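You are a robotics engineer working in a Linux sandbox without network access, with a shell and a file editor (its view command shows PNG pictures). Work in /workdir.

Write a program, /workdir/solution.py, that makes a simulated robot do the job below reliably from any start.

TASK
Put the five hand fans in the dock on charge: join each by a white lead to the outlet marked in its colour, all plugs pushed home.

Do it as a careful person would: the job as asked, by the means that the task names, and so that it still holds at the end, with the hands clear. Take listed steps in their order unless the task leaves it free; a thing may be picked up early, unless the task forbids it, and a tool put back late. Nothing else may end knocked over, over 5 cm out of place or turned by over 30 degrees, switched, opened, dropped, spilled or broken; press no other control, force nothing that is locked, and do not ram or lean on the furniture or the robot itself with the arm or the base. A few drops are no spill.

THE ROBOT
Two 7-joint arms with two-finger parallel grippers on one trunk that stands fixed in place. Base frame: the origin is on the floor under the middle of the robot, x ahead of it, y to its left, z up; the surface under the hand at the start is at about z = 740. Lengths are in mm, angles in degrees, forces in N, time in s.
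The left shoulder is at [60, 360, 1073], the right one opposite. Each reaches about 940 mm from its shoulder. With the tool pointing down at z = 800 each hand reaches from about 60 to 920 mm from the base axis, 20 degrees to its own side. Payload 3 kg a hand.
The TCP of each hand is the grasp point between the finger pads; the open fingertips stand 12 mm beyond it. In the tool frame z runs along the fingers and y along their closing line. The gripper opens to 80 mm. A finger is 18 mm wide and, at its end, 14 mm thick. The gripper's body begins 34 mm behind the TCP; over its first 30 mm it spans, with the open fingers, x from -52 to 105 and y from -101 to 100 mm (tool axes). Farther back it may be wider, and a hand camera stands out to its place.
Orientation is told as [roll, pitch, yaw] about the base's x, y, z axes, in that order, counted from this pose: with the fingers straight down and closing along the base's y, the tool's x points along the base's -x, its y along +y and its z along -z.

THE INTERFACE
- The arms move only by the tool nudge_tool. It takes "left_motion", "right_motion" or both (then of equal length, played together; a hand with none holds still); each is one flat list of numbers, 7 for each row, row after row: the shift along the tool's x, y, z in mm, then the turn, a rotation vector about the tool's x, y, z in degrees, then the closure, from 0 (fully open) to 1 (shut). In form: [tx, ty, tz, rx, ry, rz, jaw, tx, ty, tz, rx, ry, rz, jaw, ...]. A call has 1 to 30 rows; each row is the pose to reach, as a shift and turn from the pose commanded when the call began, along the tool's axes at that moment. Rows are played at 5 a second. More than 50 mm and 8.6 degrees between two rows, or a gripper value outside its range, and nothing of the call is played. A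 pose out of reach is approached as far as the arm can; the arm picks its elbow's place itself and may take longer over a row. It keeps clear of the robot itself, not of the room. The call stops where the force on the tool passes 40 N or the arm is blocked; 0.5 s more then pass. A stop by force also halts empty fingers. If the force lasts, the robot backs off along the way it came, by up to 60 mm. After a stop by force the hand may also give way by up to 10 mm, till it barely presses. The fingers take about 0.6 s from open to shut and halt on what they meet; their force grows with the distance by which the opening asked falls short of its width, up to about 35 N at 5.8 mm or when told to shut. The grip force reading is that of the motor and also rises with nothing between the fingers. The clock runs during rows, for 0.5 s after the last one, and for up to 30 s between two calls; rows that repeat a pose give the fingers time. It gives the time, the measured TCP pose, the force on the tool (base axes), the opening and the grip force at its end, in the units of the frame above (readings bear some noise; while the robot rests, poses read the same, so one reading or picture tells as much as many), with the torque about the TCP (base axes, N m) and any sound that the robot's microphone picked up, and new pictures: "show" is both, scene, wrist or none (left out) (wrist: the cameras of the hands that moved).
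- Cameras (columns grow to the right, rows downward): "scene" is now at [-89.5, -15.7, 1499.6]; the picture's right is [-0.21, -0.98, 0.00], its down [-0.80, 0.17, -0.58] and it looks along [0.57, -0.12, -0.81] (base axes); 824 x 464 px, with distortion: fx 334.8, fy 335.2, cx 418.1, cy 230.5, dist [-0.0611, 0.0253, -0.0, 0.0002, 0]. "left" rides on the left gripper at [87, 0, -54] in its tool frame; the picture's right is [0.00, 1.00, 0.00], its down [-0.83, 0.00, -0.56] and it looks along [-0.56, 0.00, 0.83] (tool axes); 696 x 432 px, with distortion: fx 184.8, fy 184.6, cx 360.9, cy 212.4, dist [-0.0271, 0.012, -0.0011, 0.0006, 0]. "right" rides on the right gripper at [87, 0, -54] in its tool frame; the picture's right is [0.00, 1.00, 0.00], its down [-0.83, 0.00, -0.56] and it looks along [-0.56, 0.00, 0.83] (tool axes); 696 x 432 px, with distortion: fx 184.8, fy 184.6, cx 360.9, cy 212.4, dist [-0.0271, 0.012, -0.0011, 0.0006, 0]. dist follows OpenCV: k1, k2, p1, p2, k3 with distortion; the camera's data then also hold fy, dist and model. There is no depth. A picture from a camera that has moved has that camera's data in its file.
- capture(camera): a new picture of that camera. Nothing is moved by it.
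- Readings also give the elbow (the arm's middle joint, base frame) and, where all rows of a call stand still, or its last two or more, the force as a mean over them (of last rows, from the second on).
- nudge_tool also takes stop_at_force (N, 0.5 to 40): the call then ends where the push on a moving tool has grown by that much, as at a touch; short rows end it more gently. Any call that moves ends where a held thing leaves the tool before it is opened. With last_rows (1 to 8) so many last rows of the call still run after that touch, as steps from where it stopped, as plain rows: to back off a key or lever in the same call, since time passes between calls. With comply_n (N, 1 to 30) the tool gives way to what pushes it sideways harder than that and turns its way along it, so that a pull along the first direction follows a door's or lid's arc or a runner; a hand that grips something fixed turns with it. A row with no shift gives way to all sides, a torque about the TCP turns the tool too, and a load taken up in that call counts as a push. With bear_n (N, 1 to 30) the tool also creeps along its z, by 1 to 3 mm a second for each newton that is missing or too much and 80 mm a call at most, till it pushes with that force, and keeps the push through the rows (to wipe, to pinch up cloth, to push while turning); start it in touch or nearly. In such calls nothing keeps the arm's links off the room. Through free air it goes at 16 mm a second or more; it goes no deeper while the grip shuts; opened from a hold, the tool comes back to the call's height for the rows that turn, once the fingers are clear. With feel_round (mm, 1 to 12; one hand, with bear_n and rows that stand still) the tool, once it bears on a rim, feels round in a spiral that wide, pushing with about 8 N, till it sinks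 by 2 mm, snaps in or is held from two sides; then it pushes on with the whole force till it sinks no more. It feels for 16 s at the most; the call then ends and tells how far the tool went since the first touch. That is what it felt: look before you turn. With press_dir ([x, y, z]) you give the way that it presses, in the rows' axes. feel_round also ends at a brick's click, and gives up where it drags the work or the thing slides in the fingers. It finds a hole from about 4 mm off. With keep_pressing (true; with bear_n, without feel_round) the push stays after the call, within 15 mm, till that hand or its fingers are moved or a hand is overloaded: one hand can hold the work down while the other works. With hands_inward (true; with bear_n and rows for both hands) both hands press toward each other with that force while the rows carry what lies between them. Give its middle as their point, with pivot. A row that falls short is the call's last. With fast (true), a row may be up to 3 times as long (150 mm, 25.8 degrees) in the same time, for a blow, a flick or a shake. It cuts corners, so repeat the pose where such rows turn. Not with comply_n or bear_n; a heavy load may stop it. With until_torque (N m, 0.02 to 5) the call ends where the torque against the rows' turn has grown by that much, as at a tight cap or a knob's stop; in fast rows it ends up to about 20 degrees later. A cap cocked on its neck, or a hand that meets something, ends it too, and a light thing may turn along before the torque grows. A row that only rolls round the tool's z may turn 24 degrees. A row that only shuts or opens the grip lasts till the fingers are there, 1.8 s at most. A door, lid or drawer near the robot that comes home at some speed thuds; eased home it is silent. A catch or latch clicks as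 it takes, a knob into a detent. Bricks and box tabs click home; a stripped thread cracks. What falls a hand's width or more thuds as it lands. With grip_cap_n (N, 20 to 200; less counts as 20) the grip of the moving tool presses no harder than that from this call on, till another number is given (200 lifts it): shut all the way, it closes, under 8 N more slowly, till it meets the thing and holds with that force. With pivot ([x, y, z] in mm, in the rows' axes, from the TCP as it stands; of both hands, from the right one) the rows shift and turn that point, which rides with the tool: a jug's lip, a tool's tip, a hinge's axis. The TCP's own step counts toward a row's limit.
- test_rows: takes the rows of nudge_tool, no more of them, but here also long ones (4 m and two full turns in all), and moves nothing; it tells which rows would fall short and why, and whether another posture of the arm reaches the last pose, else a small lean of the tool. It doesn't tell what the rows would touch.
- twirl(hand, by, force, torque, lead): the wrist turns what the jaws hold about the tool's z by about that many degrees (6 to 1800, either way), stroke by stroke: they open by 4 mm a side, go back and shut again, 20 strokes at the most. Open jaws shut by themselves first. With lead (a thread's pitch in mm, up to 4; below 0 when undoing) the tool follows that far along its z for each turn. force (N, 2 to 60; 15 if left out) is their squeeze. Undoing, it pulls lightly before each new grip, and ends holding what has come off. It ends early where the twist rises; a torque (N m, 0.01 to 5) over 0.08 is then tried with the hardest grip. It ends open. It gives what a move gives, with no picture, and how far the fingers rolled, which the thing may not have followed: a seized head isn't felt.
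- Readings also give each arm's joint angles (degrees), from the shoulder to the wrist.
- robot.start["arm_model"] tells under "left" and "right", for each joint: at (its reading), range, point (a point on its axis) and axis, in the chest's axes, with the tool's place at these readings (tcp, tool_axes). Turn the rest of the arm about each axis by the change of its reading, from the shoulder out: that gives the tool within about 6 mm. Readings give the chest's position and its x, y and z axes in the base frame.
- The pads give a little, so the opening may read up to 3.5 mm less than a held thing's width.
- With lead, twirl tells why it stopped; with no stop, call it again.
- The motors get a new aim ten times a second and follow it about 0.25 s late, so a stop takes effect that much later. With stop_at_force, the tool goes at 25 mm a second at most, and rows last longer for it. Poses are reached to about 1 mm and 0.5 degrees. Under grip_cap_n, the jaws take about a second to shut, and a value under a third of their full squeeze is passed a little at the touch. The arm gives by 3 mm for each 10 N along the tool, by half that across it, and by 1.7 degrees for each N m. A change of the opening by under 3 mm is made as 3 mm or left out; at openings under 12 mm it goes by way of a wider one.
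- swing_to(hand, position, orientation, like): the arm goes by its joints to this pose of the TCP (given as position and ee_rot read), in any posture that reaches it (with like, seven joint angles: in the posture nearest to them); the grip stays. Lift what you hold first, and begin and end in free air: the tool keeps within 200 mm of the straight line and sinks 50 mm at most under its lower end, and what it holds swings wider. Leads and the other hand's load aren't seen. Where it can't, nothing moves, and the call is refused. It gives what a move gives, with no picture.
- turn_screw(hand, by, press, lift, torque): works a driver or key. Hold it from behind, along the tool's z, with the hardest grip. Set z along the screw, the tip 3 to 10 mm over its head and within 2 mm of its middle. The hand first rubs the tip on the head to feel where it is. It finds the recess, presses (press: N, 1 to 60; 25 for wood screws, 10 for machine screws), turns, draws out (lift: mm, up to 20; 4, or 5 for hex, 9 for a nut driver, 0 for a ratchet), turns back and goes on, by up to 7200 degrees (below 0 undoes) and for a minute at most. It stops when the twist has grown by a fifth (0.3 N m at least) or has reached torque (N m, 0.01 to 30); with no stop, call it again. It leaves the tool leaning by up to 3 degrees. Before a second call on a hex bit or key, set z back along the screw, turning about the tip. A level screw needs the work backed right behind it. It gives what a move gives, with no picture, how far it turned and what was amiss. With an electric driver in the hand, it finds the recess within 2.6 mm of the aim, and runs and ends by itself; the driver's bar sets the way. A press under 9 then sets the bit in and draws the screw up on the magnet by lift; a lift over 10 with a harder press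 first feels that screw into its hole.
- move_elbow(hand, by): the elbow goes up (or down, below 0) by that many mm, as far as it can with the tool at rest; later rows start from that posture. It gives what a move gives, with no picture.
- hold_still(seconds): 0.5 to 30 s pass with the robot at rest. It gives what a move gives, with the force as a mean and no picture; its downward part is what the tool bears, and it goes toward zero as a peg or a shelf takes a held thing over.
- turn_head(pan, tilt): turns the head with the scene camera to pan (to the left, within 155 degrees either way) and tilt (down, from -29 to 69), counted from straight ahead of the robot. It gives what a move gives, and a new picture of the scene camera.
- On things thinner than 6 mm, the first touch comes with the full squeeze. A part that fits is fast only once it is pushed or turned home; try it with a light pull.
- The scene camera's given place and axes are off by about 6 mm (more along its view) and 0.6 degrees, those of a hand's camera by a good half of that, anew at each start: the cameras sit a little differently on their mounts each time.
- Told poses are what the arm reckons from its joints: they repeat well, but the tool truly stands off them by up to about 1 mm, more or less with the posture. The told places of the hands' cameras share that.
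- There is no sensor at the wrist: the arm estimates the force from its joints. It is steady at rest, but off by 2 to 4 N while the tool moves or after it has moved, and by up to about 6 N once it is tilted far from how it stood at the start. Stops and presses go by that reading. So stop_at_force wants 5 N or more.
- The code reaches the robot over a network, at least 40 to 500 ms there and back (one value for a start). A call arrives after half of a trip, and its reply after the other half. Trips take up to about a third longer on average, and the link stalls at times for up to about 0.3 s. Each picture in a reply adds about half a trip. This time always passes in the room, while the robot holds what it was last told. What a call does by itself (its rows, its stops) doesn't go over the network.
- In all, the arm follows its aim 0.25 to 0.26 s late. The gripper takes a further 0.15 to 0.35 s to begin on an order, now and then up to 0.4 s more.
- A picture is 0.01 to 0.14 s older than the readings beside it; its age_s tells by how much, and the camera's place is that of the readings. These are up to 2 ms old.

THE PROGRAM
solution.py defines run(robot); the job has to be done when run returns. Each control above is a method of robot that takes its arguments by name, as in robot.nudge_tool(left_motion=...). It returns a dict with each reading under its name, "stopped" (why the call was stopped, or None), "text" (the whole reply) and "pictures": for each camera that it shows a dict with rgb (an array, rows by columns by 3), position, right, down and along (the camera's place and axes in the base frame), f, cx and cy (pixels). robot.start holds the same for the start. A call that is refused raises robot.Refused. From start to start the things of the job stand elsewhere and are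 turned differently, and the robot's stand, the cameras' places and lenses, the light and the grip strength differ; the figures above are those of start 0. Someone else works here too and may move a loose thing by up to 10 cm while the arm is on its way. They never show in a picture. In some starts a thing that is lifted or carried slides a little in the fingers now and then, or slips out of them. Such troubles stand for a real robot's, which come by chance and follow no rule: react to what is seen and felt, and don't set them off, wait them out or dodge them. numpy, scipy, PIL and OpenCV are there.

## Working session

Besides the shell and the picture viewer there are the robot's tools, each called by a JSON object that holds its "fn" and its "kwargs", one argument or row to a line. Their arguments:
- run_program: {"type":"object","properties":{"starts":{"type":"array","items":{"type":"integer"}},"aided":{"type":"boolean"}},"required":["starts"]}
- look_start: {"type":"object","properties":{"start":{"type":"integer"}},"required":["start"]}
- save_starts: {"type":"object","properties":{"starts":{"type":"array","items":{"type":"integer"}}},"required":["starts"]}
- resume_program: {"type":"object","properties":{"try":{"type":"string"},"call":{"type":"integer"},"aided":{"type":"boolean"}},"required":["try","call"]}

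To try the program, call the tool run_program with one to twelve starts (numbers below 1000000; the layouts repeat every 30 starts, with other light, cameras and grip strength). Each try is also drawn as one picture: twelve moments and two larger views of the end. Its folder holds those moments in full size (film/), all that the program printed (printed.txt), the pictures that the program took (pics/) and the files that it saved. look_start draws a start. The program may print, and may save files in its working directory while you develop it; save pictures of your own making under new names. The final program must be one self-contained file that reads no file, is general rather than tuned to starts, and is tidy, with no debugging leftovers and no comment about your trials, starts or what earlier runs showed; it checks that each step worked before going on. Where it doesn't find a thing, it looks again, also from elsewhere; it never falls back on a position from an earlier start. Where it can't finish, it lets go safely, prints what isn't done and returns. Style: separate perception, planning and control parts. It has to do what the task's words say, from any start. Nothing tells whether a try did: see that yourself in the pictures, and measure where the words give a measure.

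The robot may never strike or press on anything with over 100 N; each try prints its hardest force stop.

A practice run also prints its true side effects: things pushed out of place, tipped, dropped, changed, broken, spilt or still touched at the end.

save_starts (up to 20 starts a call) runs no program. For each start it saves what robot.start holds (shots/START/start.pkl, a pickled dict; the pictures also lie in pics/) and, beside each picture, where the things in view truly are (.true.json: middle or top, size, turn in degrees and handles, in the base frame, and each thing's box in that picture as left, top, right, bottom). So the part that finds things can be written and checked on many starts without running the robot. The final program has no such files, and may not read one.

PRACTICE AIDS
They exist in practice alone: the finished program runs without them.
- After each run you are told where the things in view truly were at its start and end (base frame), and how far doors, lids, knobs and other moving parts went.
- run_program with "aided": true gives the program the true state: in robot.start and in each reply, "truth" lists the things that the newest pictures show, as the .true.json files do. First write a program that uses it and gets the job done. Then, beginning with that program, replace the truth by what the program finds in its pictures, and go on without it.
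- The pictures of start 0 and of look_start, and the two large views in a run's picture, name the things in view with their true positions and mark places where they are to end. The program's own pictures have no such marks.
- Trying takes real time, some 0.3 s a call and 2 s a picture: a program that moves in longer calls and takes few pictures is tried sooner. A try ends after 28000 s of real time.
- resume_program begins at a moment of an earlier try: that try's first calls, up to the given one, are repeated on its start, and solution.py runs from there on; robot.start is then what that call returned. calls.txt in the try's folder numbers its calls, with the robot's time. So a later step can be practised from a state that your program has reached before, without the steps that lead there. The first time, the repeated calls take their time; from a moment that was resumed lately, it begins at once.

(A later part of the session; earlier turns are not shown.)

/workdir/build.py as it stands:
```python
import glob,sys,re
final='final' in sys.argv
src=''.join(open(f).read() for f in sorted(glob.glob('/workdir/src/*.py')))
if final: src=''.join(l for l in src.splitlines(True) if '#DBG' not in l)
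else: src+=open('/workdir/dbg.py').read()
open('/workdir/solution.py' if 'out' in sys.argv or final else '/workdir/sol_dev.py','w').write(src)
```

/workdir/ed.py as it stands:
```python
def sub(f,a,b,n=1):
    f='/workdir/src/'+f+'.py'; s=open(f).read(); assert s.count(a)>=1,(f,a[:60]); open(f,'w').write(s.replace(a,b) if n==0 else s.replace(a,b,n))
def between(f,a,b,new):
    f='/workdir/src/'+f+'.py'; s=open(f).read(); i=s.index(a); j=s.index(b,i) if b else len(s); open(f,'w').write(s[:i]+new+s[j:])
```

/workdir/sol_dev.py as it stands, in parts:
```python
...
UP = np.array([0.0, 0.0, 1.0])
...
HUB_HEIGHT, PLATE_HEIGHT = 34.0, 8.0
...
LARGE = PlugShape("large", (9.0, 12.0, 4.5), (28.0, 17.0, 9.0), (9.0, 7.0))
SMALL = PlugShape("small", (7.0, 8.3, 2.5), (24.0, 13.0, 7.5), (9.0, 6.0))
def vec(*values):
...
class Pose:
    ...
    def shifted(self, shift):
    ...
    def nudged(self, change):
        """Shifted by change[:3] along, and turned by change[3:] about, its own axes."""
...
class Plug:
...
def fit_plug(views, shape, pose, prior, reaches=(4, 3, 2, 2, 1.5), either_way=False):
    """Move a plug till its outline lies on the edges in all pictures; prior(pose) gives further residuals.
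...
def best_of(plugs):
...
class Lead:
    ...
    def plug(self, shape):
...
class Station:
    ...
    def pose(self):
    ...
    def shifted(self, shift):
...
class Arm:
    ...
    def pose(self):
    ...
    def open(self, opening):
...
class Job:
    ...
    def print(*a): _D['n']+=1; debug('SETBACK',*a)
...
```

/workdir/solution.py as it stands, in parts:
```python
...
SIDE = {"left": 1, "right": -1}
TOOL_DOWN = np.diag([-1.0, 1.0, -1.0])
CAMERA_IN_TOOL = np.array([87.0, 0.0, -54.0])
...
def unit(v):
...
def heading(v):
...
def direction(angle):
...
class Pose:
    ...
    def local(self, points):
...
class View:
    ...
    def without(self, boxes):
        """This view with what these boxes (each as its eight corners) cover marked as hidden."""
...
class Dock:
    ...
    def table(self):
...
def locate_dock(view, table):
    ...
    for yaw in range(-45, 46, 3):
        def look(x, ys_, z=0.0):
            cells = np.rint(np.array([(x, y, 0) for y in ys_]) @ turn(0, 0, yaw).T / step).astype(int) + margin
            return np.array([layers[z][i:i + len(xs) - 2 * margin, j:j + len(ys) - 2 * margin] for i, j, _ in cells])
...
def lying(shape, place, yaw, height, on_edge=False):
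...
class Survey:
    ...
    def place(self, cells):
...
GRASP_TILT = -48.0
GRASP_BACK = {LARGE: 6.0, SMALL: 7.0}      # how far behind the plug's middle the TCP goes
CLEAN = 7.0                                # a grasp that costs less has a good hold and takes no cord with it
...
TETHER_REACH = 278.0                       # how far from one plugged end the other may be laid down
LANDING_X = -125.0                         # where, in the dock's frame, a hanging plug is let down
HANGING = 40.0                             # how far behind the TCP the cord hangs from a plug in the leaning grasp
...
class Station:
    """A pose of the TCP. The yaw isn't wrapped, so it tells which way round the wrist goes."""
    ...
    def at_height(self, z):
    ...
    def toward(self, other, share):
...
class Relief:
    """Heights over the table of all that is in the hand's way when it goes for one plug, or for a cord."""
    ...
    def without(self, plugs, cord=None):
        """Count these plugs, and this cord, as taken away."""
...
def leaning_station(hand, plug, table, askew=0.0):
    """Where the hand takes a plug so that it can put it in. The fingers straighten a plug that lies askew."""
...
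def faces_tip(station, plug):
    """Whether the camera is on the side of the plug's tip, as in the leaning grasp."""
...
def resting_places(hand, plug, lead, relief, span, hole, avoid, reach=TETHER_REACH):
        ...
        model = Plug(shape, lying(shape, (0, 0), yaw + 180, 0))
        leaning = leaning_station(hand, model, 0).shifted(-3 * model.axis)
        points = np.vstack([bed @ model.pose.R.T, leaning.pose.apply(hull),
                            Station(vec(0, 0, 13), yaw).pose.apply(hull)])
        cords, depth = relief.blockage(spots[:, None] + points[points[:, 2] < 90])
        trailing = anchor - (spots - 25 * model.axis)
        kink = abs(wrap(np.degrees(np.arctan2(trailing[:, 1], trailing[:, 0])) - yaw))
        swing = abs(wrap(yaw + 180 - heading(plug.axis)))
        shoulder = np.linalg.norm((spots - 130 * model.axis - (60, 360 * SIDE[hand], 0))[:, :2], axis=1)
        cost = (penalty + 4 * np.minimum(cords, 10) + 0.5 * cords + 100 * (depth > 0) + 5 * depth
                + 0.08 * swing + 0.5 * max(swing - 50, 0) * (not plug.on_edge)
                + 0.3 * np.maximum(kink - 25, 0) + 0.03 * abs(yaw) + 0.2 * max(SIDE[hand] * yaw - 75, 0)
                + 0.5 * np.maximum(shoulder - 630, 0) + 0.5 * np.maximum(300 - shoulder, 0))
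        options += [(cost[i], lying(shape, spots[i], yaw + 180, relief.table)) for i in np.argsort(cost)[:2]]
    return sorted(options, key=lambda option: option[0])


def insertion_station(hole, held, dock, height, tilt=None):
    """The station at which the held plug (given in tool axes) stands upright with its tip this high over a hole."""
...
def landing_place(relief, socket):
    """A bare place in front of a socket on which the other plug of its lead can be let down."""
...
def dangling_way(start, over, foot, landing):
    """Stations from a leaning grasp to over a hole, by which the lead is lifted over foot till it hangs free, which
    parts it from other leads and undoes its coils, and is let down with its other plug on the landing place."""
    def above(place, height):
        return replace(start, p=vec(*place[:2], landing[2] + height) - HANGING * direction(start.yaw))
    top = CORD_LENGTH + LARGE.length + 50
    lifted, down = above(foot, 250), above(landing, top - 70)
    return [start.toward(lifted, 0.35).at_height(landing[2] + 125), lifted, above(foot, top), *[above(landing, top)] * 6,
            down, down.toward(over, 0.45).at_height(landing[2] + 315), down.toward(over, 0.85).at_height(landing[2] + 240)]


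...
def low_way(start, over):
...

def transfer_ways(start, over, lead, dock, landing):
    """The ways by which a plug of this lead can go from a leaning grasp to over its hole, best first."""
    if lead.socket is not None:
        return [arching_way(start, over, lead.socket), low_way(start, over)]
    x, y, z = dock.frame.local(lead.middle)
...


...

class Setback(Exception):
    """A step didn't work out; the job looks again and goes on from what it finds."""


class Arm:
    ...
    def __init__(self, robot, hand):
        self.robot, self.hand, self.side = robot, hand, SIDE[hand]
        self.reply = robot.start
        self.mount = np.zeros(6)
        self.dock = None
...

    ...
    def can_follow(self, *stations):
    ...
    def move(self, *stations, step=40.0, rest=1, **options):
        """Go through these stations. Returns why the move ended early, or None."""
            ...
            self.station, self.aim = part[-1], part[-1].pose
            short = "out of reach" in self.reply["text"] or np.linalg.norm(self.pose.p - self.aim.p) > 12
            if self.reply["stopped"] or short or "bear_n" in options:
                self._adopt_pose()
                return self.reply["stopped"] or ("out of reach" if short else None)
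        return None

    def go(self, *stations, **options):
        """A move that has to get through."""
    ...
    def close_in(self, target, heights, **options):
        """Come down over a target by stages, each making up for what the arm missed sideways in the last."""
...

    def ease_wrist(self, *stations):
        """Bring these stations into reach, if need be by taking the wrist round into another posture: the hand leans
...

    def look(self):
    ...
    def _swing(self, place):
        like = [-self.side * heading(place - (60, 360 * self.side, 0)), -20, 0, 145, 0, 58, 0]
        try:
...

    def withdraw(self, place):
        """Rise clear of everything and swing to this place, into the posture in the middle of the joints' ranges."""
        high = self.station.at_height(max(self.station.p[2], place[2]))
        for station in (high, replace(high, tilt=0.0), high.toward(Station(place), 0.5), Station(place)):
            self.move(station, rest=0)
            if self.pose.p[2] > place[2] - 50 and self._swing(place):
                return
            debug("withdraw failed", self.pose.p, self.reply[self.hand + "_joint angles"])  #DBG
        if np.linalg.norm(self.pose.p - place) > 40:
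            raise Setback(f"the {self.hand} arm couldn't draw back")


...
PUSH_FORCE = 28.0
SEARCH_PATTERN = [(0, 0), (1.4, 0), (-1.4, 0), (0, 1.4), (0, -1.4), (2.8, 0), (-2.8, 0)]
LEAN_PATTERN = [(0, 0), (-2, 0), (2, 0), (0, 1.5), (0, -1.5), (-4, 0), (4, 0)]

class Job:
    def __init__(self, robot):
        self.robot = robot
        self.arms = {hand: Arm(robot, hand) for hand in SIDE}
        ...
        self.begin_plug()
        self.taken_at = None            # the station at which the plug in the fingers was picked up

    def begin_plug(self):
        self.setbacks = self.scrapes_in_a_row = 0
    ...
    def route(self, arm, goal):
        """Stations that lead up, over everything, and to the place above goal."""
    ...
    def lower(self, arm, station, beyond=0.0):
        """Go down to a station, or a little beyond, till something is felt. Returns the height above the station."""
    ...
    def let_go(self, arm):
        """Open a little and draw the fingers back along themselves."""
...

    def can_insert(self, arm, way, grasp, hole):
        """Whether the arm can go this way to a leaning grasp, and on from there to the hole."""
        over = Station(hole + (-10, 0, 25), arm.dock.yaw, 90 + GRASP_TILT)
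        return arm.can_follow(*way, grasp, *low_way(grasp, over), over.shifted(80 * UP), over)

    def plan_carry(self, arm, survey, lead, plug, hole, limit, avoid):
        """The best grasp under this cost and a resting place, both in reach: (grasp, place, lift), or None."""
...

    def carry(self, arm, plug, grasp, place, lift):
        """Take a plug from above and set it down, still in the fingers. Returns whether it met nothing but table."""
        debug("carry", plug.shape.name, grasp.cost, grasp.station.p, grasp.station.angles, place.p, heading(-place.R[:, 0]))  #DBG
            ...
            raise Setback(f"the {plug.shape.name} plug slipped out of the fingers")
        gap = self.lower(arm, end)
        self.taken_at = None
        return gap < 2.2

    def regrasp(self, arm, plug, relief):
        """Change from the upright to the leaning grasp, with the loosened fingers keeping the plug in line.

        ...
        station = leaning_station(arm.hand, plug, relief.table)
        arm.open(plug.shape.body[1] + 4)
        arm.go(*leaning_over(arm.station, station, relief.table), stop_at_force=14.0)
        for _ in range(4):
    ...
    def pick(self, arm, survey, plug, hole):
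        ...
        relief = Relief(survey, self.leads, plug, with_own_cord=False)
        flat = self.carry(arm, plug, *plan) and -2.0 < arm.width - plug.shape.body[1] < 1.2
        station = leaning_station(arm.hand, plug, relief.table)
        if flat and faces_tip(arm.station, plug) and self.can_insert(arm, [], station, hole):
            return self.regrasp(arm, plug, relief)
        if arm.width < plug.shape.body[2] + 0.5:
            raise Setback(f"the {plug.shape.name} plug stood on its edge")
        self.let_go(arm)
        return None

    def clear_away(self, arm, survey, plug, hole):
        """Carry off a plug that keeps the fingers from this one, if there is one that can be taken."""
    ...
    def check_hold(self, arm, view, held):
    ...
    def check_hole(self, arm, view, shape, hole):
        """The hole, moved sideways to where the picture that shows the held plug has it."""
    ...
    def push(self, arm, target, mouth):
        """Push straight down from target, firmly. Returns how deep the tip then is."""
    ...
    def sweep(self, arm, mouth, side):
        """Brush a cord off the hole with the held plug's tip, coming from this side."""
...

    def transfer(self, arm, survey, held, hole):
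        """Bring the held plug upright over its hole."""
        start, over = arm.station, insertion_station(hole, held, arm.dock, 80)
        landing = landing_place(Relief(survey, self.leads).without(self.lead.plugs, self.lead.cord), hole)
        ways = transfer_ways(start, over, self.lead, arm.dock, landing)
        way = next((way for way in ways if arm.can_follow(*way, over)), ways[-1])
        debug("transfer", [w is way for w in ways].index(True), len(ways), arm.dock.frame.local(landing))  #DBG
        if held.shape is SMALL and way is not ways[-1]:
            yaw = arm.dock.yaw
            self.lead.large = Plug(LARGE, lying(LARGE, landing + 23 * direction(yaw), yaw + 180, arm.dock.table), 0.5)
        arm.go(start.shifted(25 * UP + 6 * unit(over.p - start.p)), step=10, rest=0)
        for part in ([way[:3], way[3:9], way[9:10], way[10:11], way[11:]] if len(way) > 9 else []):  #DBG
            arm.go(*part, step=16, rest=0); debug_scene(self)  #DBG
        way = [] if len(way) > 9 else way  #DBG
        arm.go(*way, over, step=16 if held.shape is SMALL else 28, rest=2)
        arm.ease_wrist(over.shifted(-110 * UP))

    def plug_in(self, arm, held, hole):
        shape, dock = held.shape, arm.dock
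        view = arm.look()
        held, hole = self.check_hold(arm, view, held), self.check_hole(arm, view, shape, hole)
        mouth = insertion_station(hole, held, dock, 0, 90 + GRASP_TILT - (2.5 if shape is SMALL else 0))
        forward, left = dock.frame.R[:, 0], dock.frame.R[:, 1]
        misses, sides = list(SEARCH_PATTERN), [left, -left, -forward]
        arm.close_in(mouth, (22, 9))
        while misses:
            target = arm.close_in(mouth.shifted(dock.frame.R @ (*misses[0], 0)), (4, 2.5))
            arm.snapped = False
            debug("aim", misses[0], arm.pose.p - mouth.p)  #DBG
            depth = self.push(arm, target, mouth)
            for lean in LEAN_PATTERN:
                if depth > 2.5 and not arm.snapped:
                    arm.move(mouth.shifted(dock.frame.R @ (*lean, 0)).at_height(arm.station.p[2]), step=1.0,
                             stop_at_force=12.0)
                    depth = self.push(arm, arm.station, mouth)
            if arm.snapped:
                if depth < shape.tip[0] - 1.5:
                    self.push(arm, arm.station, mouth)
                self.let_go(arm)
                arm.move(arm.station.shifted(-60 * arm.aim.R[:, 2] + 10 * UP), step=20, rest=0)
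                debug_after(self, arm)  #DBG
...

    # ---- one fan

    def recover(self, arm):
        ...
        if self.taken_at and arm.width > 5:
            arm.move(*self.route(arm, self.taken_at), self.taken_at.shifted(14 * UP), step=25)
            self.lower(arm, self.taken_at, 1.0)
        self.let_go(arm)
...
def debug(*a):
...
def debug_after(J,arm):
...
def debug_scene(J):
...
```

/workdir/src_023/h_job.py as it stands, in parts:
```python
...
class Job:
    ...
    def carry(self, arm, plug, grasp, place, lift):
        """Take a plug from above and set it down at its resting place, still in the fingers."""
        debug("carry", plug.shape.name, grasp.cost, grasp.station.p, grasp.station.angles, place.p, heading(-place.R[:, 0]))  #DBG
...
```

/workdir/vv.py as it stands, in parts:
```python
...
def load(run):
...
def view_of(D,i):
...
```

```bash
cd /workdir; python3 build.py; cat > t_pitch.py <<'EOF'
from vv import *
import re
def pitched(view,plug,table,start):
    def prior(pose):
        return vec((Plug(plug.shape,pose).lowest-table)/0.3,pose.R[2,0]/0.5,pose.R[2,1]/0.05)
    P=plug.pose.nudged(vec(0,0,0,0,start,0)); P=P.shifted((table-Plug(plug.shape,P).lowest)*UP)
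    return fit_plug([view],plug.shape,P,prior,(2,1.5,1.5,1.5,1.5))
rows=[]
for r in sorted(glob.glob('runs/03[127]_start*')):
    D=pickle.load(open(r+'/dbg.pkl','rb')); log=open(r+'/log.txt').read()
    for tag,no,name,p,R,s in D['plugs']:
        if tag!='caged': continue
        v=view_of(D,no); sh=LARGE if name=='large' else SMALL; pl=Plug(sh,Pose(p,R),s)
        T=[x for x in v.truth if x['name']==name+' plug']
        if not T or pl.roll>25: continue
        x=min(T,key=lambda x:np.linalg.norm(x['centre']-p))
        if np.linalg.norm(x['centre']-p)>8: continue
        d=[e for e in D['surveys'] if D['views'][e['views'][-1]]['hand']==D['views'][no]['hand']][0]['dock']; table=d[0][2]-HUB_HEIGHT
        F=[pitched(v,pl,table,a) for a in (0,8,16)]; b=best_of(F)
        rows.append((x['tilt']-90,b.pitch,b.score,s,r[5:],no,name[0],[round(f.pitch) for f in F]))
rows.sort(key=lambda r:r[0])
for r in rows:
    if abs(r[0])>3 or abs(r[1])>4: print(r[0],round(r[1],1),round(r[2],2),round(r[3],2),*r[4:])
z=np.array([r[1]-r[0] for r in rows if abs(r[0])<=3]); print(len(z),z.mean(),z.std())
EOF
python3 t_pitch.py
```

```text
-20 -4.1 0.77 0.7 032_start15 128 l [-4, -9, -13]
-19 -13.2 0.83 0.72 031_start6 134 s [-10, -12, -13]
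-18 -14.1 0.76 0.55 037_start15 155 l [-9, -12, -14]
-16 -9.7 0.79 0.73 032_start9 113 l [-7, -9, -10]
-14 -3.8 0.78 0.77 037_start13 117 l [-4, -5, -12]
-12 1.1 0.82 0.83 032_start9 121 l [1, -4, -6]
-12 0.5 0.84 0.83 032_start9 130 l [1, -2, -8]
-11 -5.4 0.81 0.83 032_start0 129 l [-3, -5, -7]
-11 -4.6 0.83 0.8 037_start0 236 l [-4, -5, -5]
-9 -8.2 0.78 0.73 031_start6 56 l [-5, -5, -8]
-9 -18.2 0.85 0.76 032_start15 24 s [-9, -10, -18]
-9 2.3 0.81 0.8 032_start9 61 l [2, -1, -3]
-9 0.8 0.87 0.76 037_start15 132 l [1, 1, 0]
-8 -5.4 0.84 0.79 037_start13 133 l [-3, -3, -5]
-4 -4.8 0.91 0.89 032_start0 80 s [-3, -5, -6]
-3 -4.8 0.88 0.9 031_start9 24 s [1, -5, -6]
-2 -7.0 0.89 0.86 031_start0 128 s [-3, -7, -7]
-2 -4.3 0.86 0.82 037_start13 31 s [-4, -5, -6]
0 -4.9 0.81 0.78 031_start12 24 s [-5, -5, -5]
0 -6.8 0.75 0.69 031_start12 63 s [-7, -7, -9]
0 -4.0 0.84 0.77 031_start15 102 l [4, -4, -4]
0 -4.7 0.75 0.66 031_start5 68 l [6, -5, 2]
0 4.7 0.83 0.79 031_start5 121 l [5, 5, -7]
0 7.7 0.78 0.65 031_start9 144 l [8, -4, -10]
0 4.2 0.79 0.71 032_start8 33 l [4, 4, -4]
0 -4.3 0.86 0.84 037_start13 176 s [-4, -7, -7]
0 5.6 0.8 0.75 037_start15 119 l [6, 5, 1]
4 -0.8 0.76 0.74 037_start13 47 l [-1, -1, -1]
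5 5.2 0.63 0.58 032_start8 215 l [4, 5, -14]
6 0.7 0.79 0.77 032_start15 533 l [1, 1, 1]
8 -1.7 0.69 0.68 032_start15 534 l [-2, -3, -4]
79 -0.5065458387374017 2.8101987707387712
```

```bash
cd /workdir; cat > st2.py <<'EOF'
import re,glob,sys
for r in sorted(sum([glob.glob(f'runs/{a}_start*') for a in sys.argv[1:]],[])):
    L=open(r+'/log.txt').read().splitlines()
    for i,l in enumerate(L):
        m=re.match(r'\[(\d+)\] held \d+ (.).*?e\[(.*)\] tilt(\d+)',l)
        if not m: continue
        o=[]
        for x in L[i+1:]:
            p=re.search(r' push \[(.*?)\]',x); a=re.search(r' aim (\(.*?\))',x)
            if a: o.append(a[1].replace(' ',''))
            if ' sweep' in x: o.append('sweep')
            if p: v=[float(t) for t in p[1].split()]; o.append(f"{v[0]:.0f}/{-v[2]:.1f}"+('*' if 'True' in x else ''))
            if ' after ' in x or 'SETBACK' in x: break
        if len(o)>2 or int(m[4])>5 and o: print(r[5:],m[1],m[2],'e',re.sub(' +',' ',m[3]),'t',m[4],' '.join(o[:18]))
EOF
python3 st2.py 031 032 037
```

```text
031_start15 501 s e  0.9 -0.8 0.1 t 1 (0,0) 0/5.5 0/5.6
031_start6 346 l e -1.1 0.1 1.2 t 11 (0,0) -0/2.3 (1.4,0) 1/1.8 (-1.4,0) -3/3.3 -3/5.7 -3/5.6 -1/7.8 -1/8.4 -0/8.6 -1/8.8 -1/8.9 (0,1.4) 0/10.0
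031_start6 885 s e -0.1 0. 4.  t 18 (0,0) -0/2.4 (1.4,0) 0/2.2 (-1.4,0) -2/2.2 (0,1.4) 1/-0.8 (0,-1.4) -0/3.2 1/3.1 -1/3.0 -0/3.2 0/3.3 -0/3.3 -1/3.5 1/3.6 (2.8,0)
031_start8 317 l e 0.7 0.2 1.7 t 6 (0,0) -0/8.5
031_start9 317 l e -0.1 -0.5 1.1 t 9 (0,0) -1/4.2 0/8.1
031_start9 678 l e -0.4 0.3 3.9 t 1 (0,0) -0/0.4 (1.4,0) 2/9.4
032_start0 178 s e -0.4 -0.2 3.  t 11 (0,0) 0/7.3*
032_start0 872 l e  0.6 -0.9 1.8 t 9 (0,0) -1/3.9 -1/4.3 -1/4.3 0/4.6 0/4.5 1/7.0 1/8.7*
032_start15 3434 l e  0.3 -0.4 3.9 t 2 (0,0) 0/-0.7 (1.4,0) 1/1.4 (-1.4,0) -0/-0.3 (0,1.4) 1/5.7 0/8.7*
032_start15 3521 s e  0.6 -1.7 0.3 t 0 (0,0) 1/1.2 (1.4,0) 2/3.7 2/6.8*
032_start15 3658 l e -1.2 0.1 1.7 t 7 (0,0) -0/1.9 (1.4,0) 2/1.8 (-1.4,0) -1/2.1 (0,1.4) -0/1.8 (0,-1.4) -0/1.9 (2.8,0) 4/10.8*
032_start8 330 l e  1. -0.4 0.9 t 0 (0,0) -1/-0.8 (1.4,0) 1/3.5 1/3.7 -0/4.3 0/9.3*
032_start9 388 l e -0.9 -0.7 1.2 t 9 (0,0) 0/0.8 (1.4,0) 2/0.7 (-1.4,0) -2/5.3 -1/7.1 -1/8.1 -0/10.2*
032_start9 892 l e  0.4 -0.7 1.4 t 11 (0,0) -2/0.8 (1.4,0) 1/-0.5 (-1.4,0) -2/1.1 (0,1.4) -1/3.1 -1/3.4 -1/3.4 -1/3.9 -0/4.4 0/4.2 -0/4.1 3/8.6*
032_start9 1277 s e -0. -0.3 0.8 t 2 (0,0) -0/3.3 0/7.2*
037_start0 577 s e -0.3 1.3 0.9 t 6 (0,0) 0/0.7 (1.4,0) 2/1.9 (-1.4,0) 2/3.9 4/7.6 -0/11.2 3/11.7 2/11.7 2/11.7 -1/11.5 3/12.5 (0,1.4) 0/12.1 1/12.0 1/12.0 2/12.0
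037_start13 503 l e -0.7 -0.9 0.7 t 5 (0,0) -1/1.5 (1.4,0)
037_start13 1216 l e  0.4 -0. 2.5 t 10 (0,0) -1/1.5 (1.4,0) 0/2.8 0/3.6 0/3.7 0/3.8 0/4.6 0/4.6 -0/4.7 0/4.8 (-1.4,0) 0/4.6 0/5.1 0/5.1 0/5.0 0/5.1 0/5.0
037_start13 1791 s e  0. -0.9 -0.1 t 1 (0,0) 1/0.5 (1.4,0) 2/0.2 (-1.4,0) -0/3.3 -0/6.6*
037_start15 1006 l e  1.7 -0.1 3.7 t 13 (0,0) 1/-1.1 (1.4,0) 1/-1.2 (-1.4,0) -3/0.9 (0,1.4) -0/-1.0 (0,-1.4) -0/-0.7 (2.8,0) 3/-0.9 (-2.8,0) -3/1.1
037_start15 1713 s e  0.4 -1.8 -0.5 t 2 (0,0) -1/1.6 (1.4,0) 2/1.3 (-1.4,0) -2/7.8*
037_start15 1841 l e -0.4 0.6 -0.5 t 1 (0,0) 0/6.7 0/10.8*
```

```bash
cd /workdir; cat > e4.py <<'EOF'
from ed import *
between('g_ctl','    def ease_wrist','    def look','''    def ease_wrist(self, goal, *stations):
        """Go to goal in a posture from which the further stations are in reach. If need be the wrist is taken round
        first: the hand leans back, turns aside, leans forward again and turns back."""
        detours = [[]] + [[replace(goal, tilt=tilt), replace(goal, tilt=tilt, yaw=goal.yaw + swing),
                           replace(goal, yaw=goal.yaw + swing)]
                          for tilt in (10, -15) for swing in (40, -40, 70, -70, 100, -100)]
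        for further in (stations, stations, stations[:1]):
            detour = next((way for way in detours if self.can_follow(*way, goal, *further)), None)
            debug("ease", detour and detour[1].angles, self.reply[self.hand + "_joint angles"]) if detour != [] else 0  #DBG
            if detour is not None and not self.move(*detour, goal, step=16, rest=2) and self.can_follow(*further):
                return
        self.go(goal, step=16, rest=2)

''')
between('g_ctl','        high = self.station.at_height','            debug("withdraw failed"','''        high = self.station.at_height(max(self.station.p[2], place[2]))
        unfolded = high.shifted(150 * unit((high.p - self.shoulder) * (1, 1, 0)))
        for station in (high, replace(high, tilt=0.0), unfolded, replace(unfolded, tilt=0.0),
                        high.toward(Station(place), 0.5), Station(place), None):
            if station:
                self.move(station, rest=0)
            if (self.pose.p[2] > place[2] - 50 or not station) and self._swing(place):
                return
''')
sub('g_ctl','''heading(place - (60, 360 * self.side, 0))''','heading(place - self.shoulder)')
sub('g_ctl','''        self.reply = robot.start
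''','''        self.shoulder = SHOULDER * (1, self.side, 1)
        self.reply = robot.start
''')
sub('a_base','TOOL_DOWN =','SHOULDER = np.array([60.0, 360.0, 1073.0])      # the left one\nTOOL_DOWN =')
sub('f_plan','(60, 360 * SIDE[hand], 0))','SHOULDER * (1, SIDE[hand], 1))')
sub('f_plan','''down, down.toward(over, 0.45).at_height(landing[2] + 315), down.toward(over, 0.85).at_height(landing[2] + 240)]''',
 '''down, down.toward(over, 0.4).at_height(landing[2] + 285), down.toward(over, 0.8).at_height(landing[2] + 205)]''')
sub('f_plan','LANDING_X = -125.0 ','LANDING_X = -130.0 ')
between('h_job','SEARCH_PATTERN =','\n\nclass Job','''# A plug that misses its hole is tried elsewhere, and one that sticks part way at another lean: (x, y, tilt) in the
# dock's frame. Its cord may have lifted its tail when it was taken, so most tries have less tilt.
SEARCH_PATTERN = [(0, 0, 0), (-1.4, 0, -8), (1.5, 0, 0), (3, 0, 0), (0, 1.4, 0), (0, -1.4, 0), (0.5, 0, -10),
                  (-1.5, 0, 0), (-2.8, 0, -14), (4.5, 0, 0), (2.5, 0, -10), (-3, 0, 0)]
LEAN_PATTERN = [(0, 0, 0), (0, 0, -5), (0, 0, 4), (0, 0, -10), (0, 1.5, -3), (0, -1.5, -3), (0, 0, 8)]
''')
between('h_job','    def can_insert','    def plan_carry','''    def can_insert(self, arm, way, grasp, hole):
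        """Whether the arm can go this way to a leaning grasp, and on from there to the hole."""
        over = Station(hole + (-10, 0, 90), arm.dock.yaw, 20)
        return arm.can_follow(*way, grasp, *low_way(grasp, over), over)

''')
between('h_job','    def transfer','    # ---- one fan','''    def transfer(self, arm, survey, held, hole):
        """Bring the held plug upright over its hole."""
        start, over = arm.station, insertion_station(hole, held, arm.dock, 70)
        near = replace(over, tilt=25.0).shifted(10 * UP)
        landing = landing_place(Relief(survey, self.leads).without(self.lead.plugs, self.lead.cord), hole)
        ways = transfer_ways(start, near, self.lead, arm.dock, landing)
        way = next((way for way in ways if arm.can_follow(*way, near)), ways[-1])
        debug("transfer", [w is way for w in ways].index(True), len(ways), arm.dock.frame.local(landing))  #DBG
        if held.shape is SMALL and way is not ways[-1]:
            yaw = arm.dock.yaw
            self.lead.large = Plug(LARGE, lying(LARGE, landing + 35 * direction(yaw), yaw + 180, arm.dock.table), 0.5)
        arm.go(start.shifted(25 * UP + 6 * unit(over.p - start.p)), step=10, rest=0)
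        back = way[:-3:-1]  #DBG
        for part in ([way[:3], way[3:9], way[9:10], way[10:11]] if len(way) > 9 else []):  #DBG
            arm.move(*part, step=16, rest=0); debug_scene(self)  #DBG
        way = way[11:] if len(way) > 9 else way  #DBG
        if arm.move(*way, near, step=16 if held.shape is SMALL else 28, rest=0) not in (None, OUT_OF_REACH):
            raise Setback(f"the {held.shape.name} plug didn't get to its hole")
        self.way_back = [near, *way[:-3:-1]]
        self.way_back = [near, *back]  #DBG
        clear = over.shifted(vec(-62, 0, 5))
        arm.ease_wrist(over, over.shifted(-100 * UP), clear, clear.shifted(100 * UP))

    def plug_in(self, arm, held, hole):
        shape, dock = held.shape, arm.dock
        view = arm.look()
        held, hole = self.check_hold(arm, view, held), self.check_hole(arm, view, shape, hole)

        def mouth(x, y, tilt):
            return insertion_station(hole + dock.frame.R @ (x, y, 0), held, dock, 0, INSERTION_TILT[shape] + tilt)
        forward, left = dock.frame.R[:, 0], dock.frame.R[:, 1]
        misses, sides = [vec(*miss) for miss in SEARCH_PATTERN], [left, -left, -forward]
        arm.close_in(mouth(0, 0, 0), (22, 9))
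        while misses:
            target = arm.close_in(mouth(*misses[0]), (4, 2.5))
            arm.snapped = False
            debug("aim", tuple(misses[0].tolist()), arm.pose.p - mouth(0, 0, 0).p)  #DBG
            depth = self.push(arm, target, mouth(*misses[0]))
            for lean in LEAN_PATTERN:
                if 2.5 < depth < shape.tip[0] + 4 and not arm.snapped:
                    leaned = mouth(*(misses[0] + lean))
                    arm.move(leaned.shifted(-depth * UP), step=1.0, stop_at_force=14.0)
                    depth = self.push(arm, arm.station, leaned)
            if arm.snapped:
                if depth < shape.tip[0] - 1.5:
                    self.push(arm, arm.station, mouth(*misses[0]))
                self.let_go(arm)
                arm.move(arm.station.shifted(-60 * arm.aim.R[:, 2] + 10 * UP), step=20, rest=0)
                debug_after(self, arm)  #DBG
                return
            arm.go(arm.station.shifted((max(depth, 0) + 4) * UP), step=3, rest=0)
            if depth >= shape.tip[0] + 4:
                break
            if depth < -2 and sides:
                self.sweep(arm, mouth(0, 0, 0), sides.pop(0))
            else:
                misses.pop(0)
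        debug_after(self, arm)  #DBG
        raise Setback(f"the {shape.name} plug didn't go into its hole")

''')
sub('f_plan','GRASP_BACK =','INSERTION_TILT = {LARGE: 42.0, SMALL: 39.5}   # the lesser keeps the camera off the hub\nGRASP_BACK =')
sub('g_ctl','''class Setback(''','''OUT_OF_REACH = "out of reach"


class Setback(''')
sub('g_ctl','''short = "out of reach" in''','short = OUT_OF_REACH in')
sub('g_ctl','''("out of reach" if short else None)''','(OUT_OF_REACH if short else None)')
sub('g_ctl',''' or short or "bear_n" in options:''',' or short:')
sub('h_job','''        self.taken_at = None            # the station at which the plug in the fingers was picked up
''','''        self.taken_at = None            # the station at which the plug in the fingers was picked up
        self.way_back = []              # stations that lead back toward it with the cord clear of the dock
''')
sub('h_job','''        self.taken_at = None
        arm.open(min(''','''        self.taken_at, self.way_back = None, []
        arm.open(min(''')
sub('h_job','''            arm.move(*self.route(arm, self.taken_at), self.taken_at.shifted(14 * UP), step=25)
''','''            if self.way_back:
                arm.move(arm.station.at_height(self.way_back[0].p[2]), *self.way_back, step=20, rest=0)
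            arm.move(*self.route(arm, self.taken_at), self.taken_at.shifted(14 * UP), step=20)
''')
between('h_job','        flat = self.carry(arm, plug, *plan)','    def clear_away','''        self.carry(arm, plug, *plan)
        if faces_tip(arm.station, plug) and self.can_insert(arm, [], leaning_station(arm.hand, plug, relief.table), hole):
            return self.regrasp(arm, plug, relief)
        self.let_go(arm)
        return None

''')
sub('h_job','''still in the fingers. Returns whether it met nothing but table."""''','''still in the fingers."""''')
sub('h_job','''        gap = self.lower(arm, end)
        self.taken_at = None
        return gap < 2.2
''','''        self.lower(arm, end)
        self.taken_at = None
''')
sub('h_job','''        arm.open(plug.shape.body[1] + 4)
''','''        arm.open(plug.shape.body[1] + (4 if arm.width > plug.shape.body[1] - 2 else 9))     # room to fall flat
''')
EOF
python3 e4.py; python3 build.py out; python3 -c "import ast;ast.parse(open('solution.py').read())"; grep -n -a -B4 -A3 "at 40 N" runs/037_start13/log.txt runs/037_start0/log.txt | cut -c1-260 | grep -v -e leads -e survey| head -40
```

```text
runs/037_start13/log.txt-92-[503] hole 0.25
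runs/037_start13/log.txt-93-[511] aim (0, 0) [-0.1  0.4  2.9]
runs/037_start13/log.txt-94-[514] push [-0.7  0.4 -1.5] [-1.3 -0.7  3.4] False 16.3
runs/037_start13/log.txt-95-[518] aim (1.4, 0) [ 2.  -0.7  2.4]
runs/037_start13/log.txt:96:[522]    ! heard: snap | stopped in row 16 (right hand): the force on the tool passed its limit at 40 N (the readings are from after the stop); the commanded pos
runs/037_start13/log.txt-97-[522] push [ 2.2  0.1 -9.8] [-0.4 -0.3  1.5] True 16.3
runs/037_start13/log.txt-98-[528] after 64
runs/037_start13/log.txt-99-[528] FAN 1 -170.0
--
runs/037_start0/log.txt-180-[829] down -0.46 [-1.1  2.5  0.5]
runs/037_start0/log.txt-181-[831] grip 6.8
runs/037_start0/log.txt-182-[836] down 0.18 [-1.   2.1  0.1]
runs/037_start0/log.txt-183-[836] SETBACK Trying again: the small plug stood on its edge.
runs/037_start0/log.txt:184:[837]    ! stopped in row 2 (left hand): the force on the tool passed its limit at 40 N (the readings are from after the stop); the commanded pose is now the mea
runs/037_start0/log.txt-187-[858] cord [[-110.0, 166.0, -29.0], [-95.0, 188.0, -32.0], [-72.0, 205.0, -24.0], [-53.0, 228.0, -22.0], [-47.0, 256.0, -23.0]] 0.73
runs/037_start0/log.txt-188-[858] haul 55.0 5.76 [441.6 138.2 751.6] 37.84 [405.4  29.7 743.3] 105.0
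runs/037_start0/log.txt-189-[874] down 0.6 [-0.9  0.2  5.8]
runs/037_start0/log.txt:190:[876]    ! stopped in row 1 (right hand): the force on the tool passed its limit at 40 N (the readings are from after the stop); the commanded pose is now the me
runs/037_start0/log.txt-191-[876] grip 17.4
runs/037_start0/log.txt-192-[876] SETBACK Trying again: the fingers missed the cord.
--
runs/037_start0/log.txt-293-[1563] cord [[9.0, -257.0, -30.0], [4.0, -287.0, -30.0], [-0.0, -316.0, -29.0], [-5.0, -346.0, -29.0], [-13.0, -375.0, -28.0]] 0.95
runs/037_start0/log.txt-294-[1563] haul 55.0 6.67 [ 520.  -367.1  751.6] 83.31 [ 424.6 -255.4  743.3] -75.0
runs/037_start0/log.txt-295-[1573] down 0.8 [-0.6 -0.1  6.7]
runs/037_start0/log.txt:296:[1574]    ! stopped in row 1 (right hand): the force on the tool passed its limit at 40 N (the readings are from after the stop); the commanded pose is now the me
runs/037_start0/log.txt-297-[1574] grip 12.7
runs/037_start0/log.txt-298-[1574] SETBACK Trying again: the fingers missed the cord.
--
runs/037_start0/log.txt-430-[2128] close 273 s[513. 186. 744.] h-79 r0 p-0 s0.92 e[-1.9  0.4  0.2] tilt90
runs/037_start0/log.txt-431-[2133] down -0.4 [ 0.6  1.  -0.9]
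runs/037_start0/log.txt-432-[2134] grip 12.1
runs/037_start0/log.txt-433-[2141] down 0.19 [2.1 2.3 1.1]
runs/037_start0/log.txt:434:[2142]    ! stopped in row 1 (right hand): the force on the tool passed its limit at 40 N (the readings are from after the stop); the commanded pose is now the me
runs/037_start0/log.txt-435-[2145] caged 274 s[446.  30. 743.] h-65 r0 p-0 s0.88 e[-0.5  0.3  0.7] tilt90
runs/037_start0/log.txt-436-[2147] down 0.48 [1.  2.4 2. ]
runs/037_start0/log.txt-437-[2148] grip 12.1
```

```bash
cd /workdir && ls && wc -l src/*.py
```

```text
a1.py
a2.py
build.py
cal16.pkl
d1.py
d10.py
d11.py
d12.py
d13.py
d14.py
d15.py
d16.py
d2.py
d20.py
d21.py
d22.py
d3.py
d4.py
d5.py
d6.py
d7.py
d8.py
d9.py
dbg.py
dev.py
e1.py
e2.py
e3.py
e4.py
ed.py
exp1.py
kin.py
lg.py
lib0.py
lib1.py
mont.py
pics
res.py
runs
sc.py
shots
sol_dev.py
solution.py
src
src_023
src_031
src_031b
src_036
st1.py
st2.py
start0
t_cal.py
t_cord.py
t_dock.py
t_fin.py
t_geo.py
t_id.py
t_pitch.py
t_plug.py
t_stand.py
t_sur.py
t_teth.py
tile.py
v
vv.py
x1.py
x2.py
   149 src/a_base.py
    82 src/b_view.py
   166 src/c_dock.py
   208 src/d_plug.py
   248 src/e_table.py
    74 src/e_trail.py
   372 src/f_plan.py
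   161 src/g_ctl.py
   601 src/h_job.py
  2061 total
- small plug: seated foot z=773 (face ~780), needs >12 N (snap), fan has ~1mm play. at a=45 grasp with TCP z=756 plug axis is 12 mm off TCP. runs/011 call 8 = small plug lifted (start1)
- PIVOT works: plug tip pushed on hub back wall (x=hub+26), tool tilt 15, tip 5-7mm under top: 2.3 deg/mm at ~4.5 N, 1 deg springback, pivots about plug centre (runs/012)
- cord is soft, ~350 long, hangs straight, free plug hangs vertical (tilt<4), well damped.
## mid-air two-handed grasp TRIED AND DROPPED (block pushes cord, plug swings, low contrast)
## PLAN (single arm per plug, lead by lead, small plug first)
 calibrate wrist cams on hub labels/rims (multi view); survey from above; pair plugs by orientation-lifted Dijkstra + memory;
 tilted grasp a=45 if collision-free else RELAY (vertical grasp, lay in clear spot, regrasp); topple on-edge plugs with finger sweep; pivot on hub wall for 3 middle fans (a>=57);
 measure in hand; insert (direct, then feel_round, wiggle), 'snap' = ok, push on to ~20 N; watch 'pop'. Middle lead first (hand body hits hub plugs). lib1.py = two-arm motion helper (Two, ori)
```

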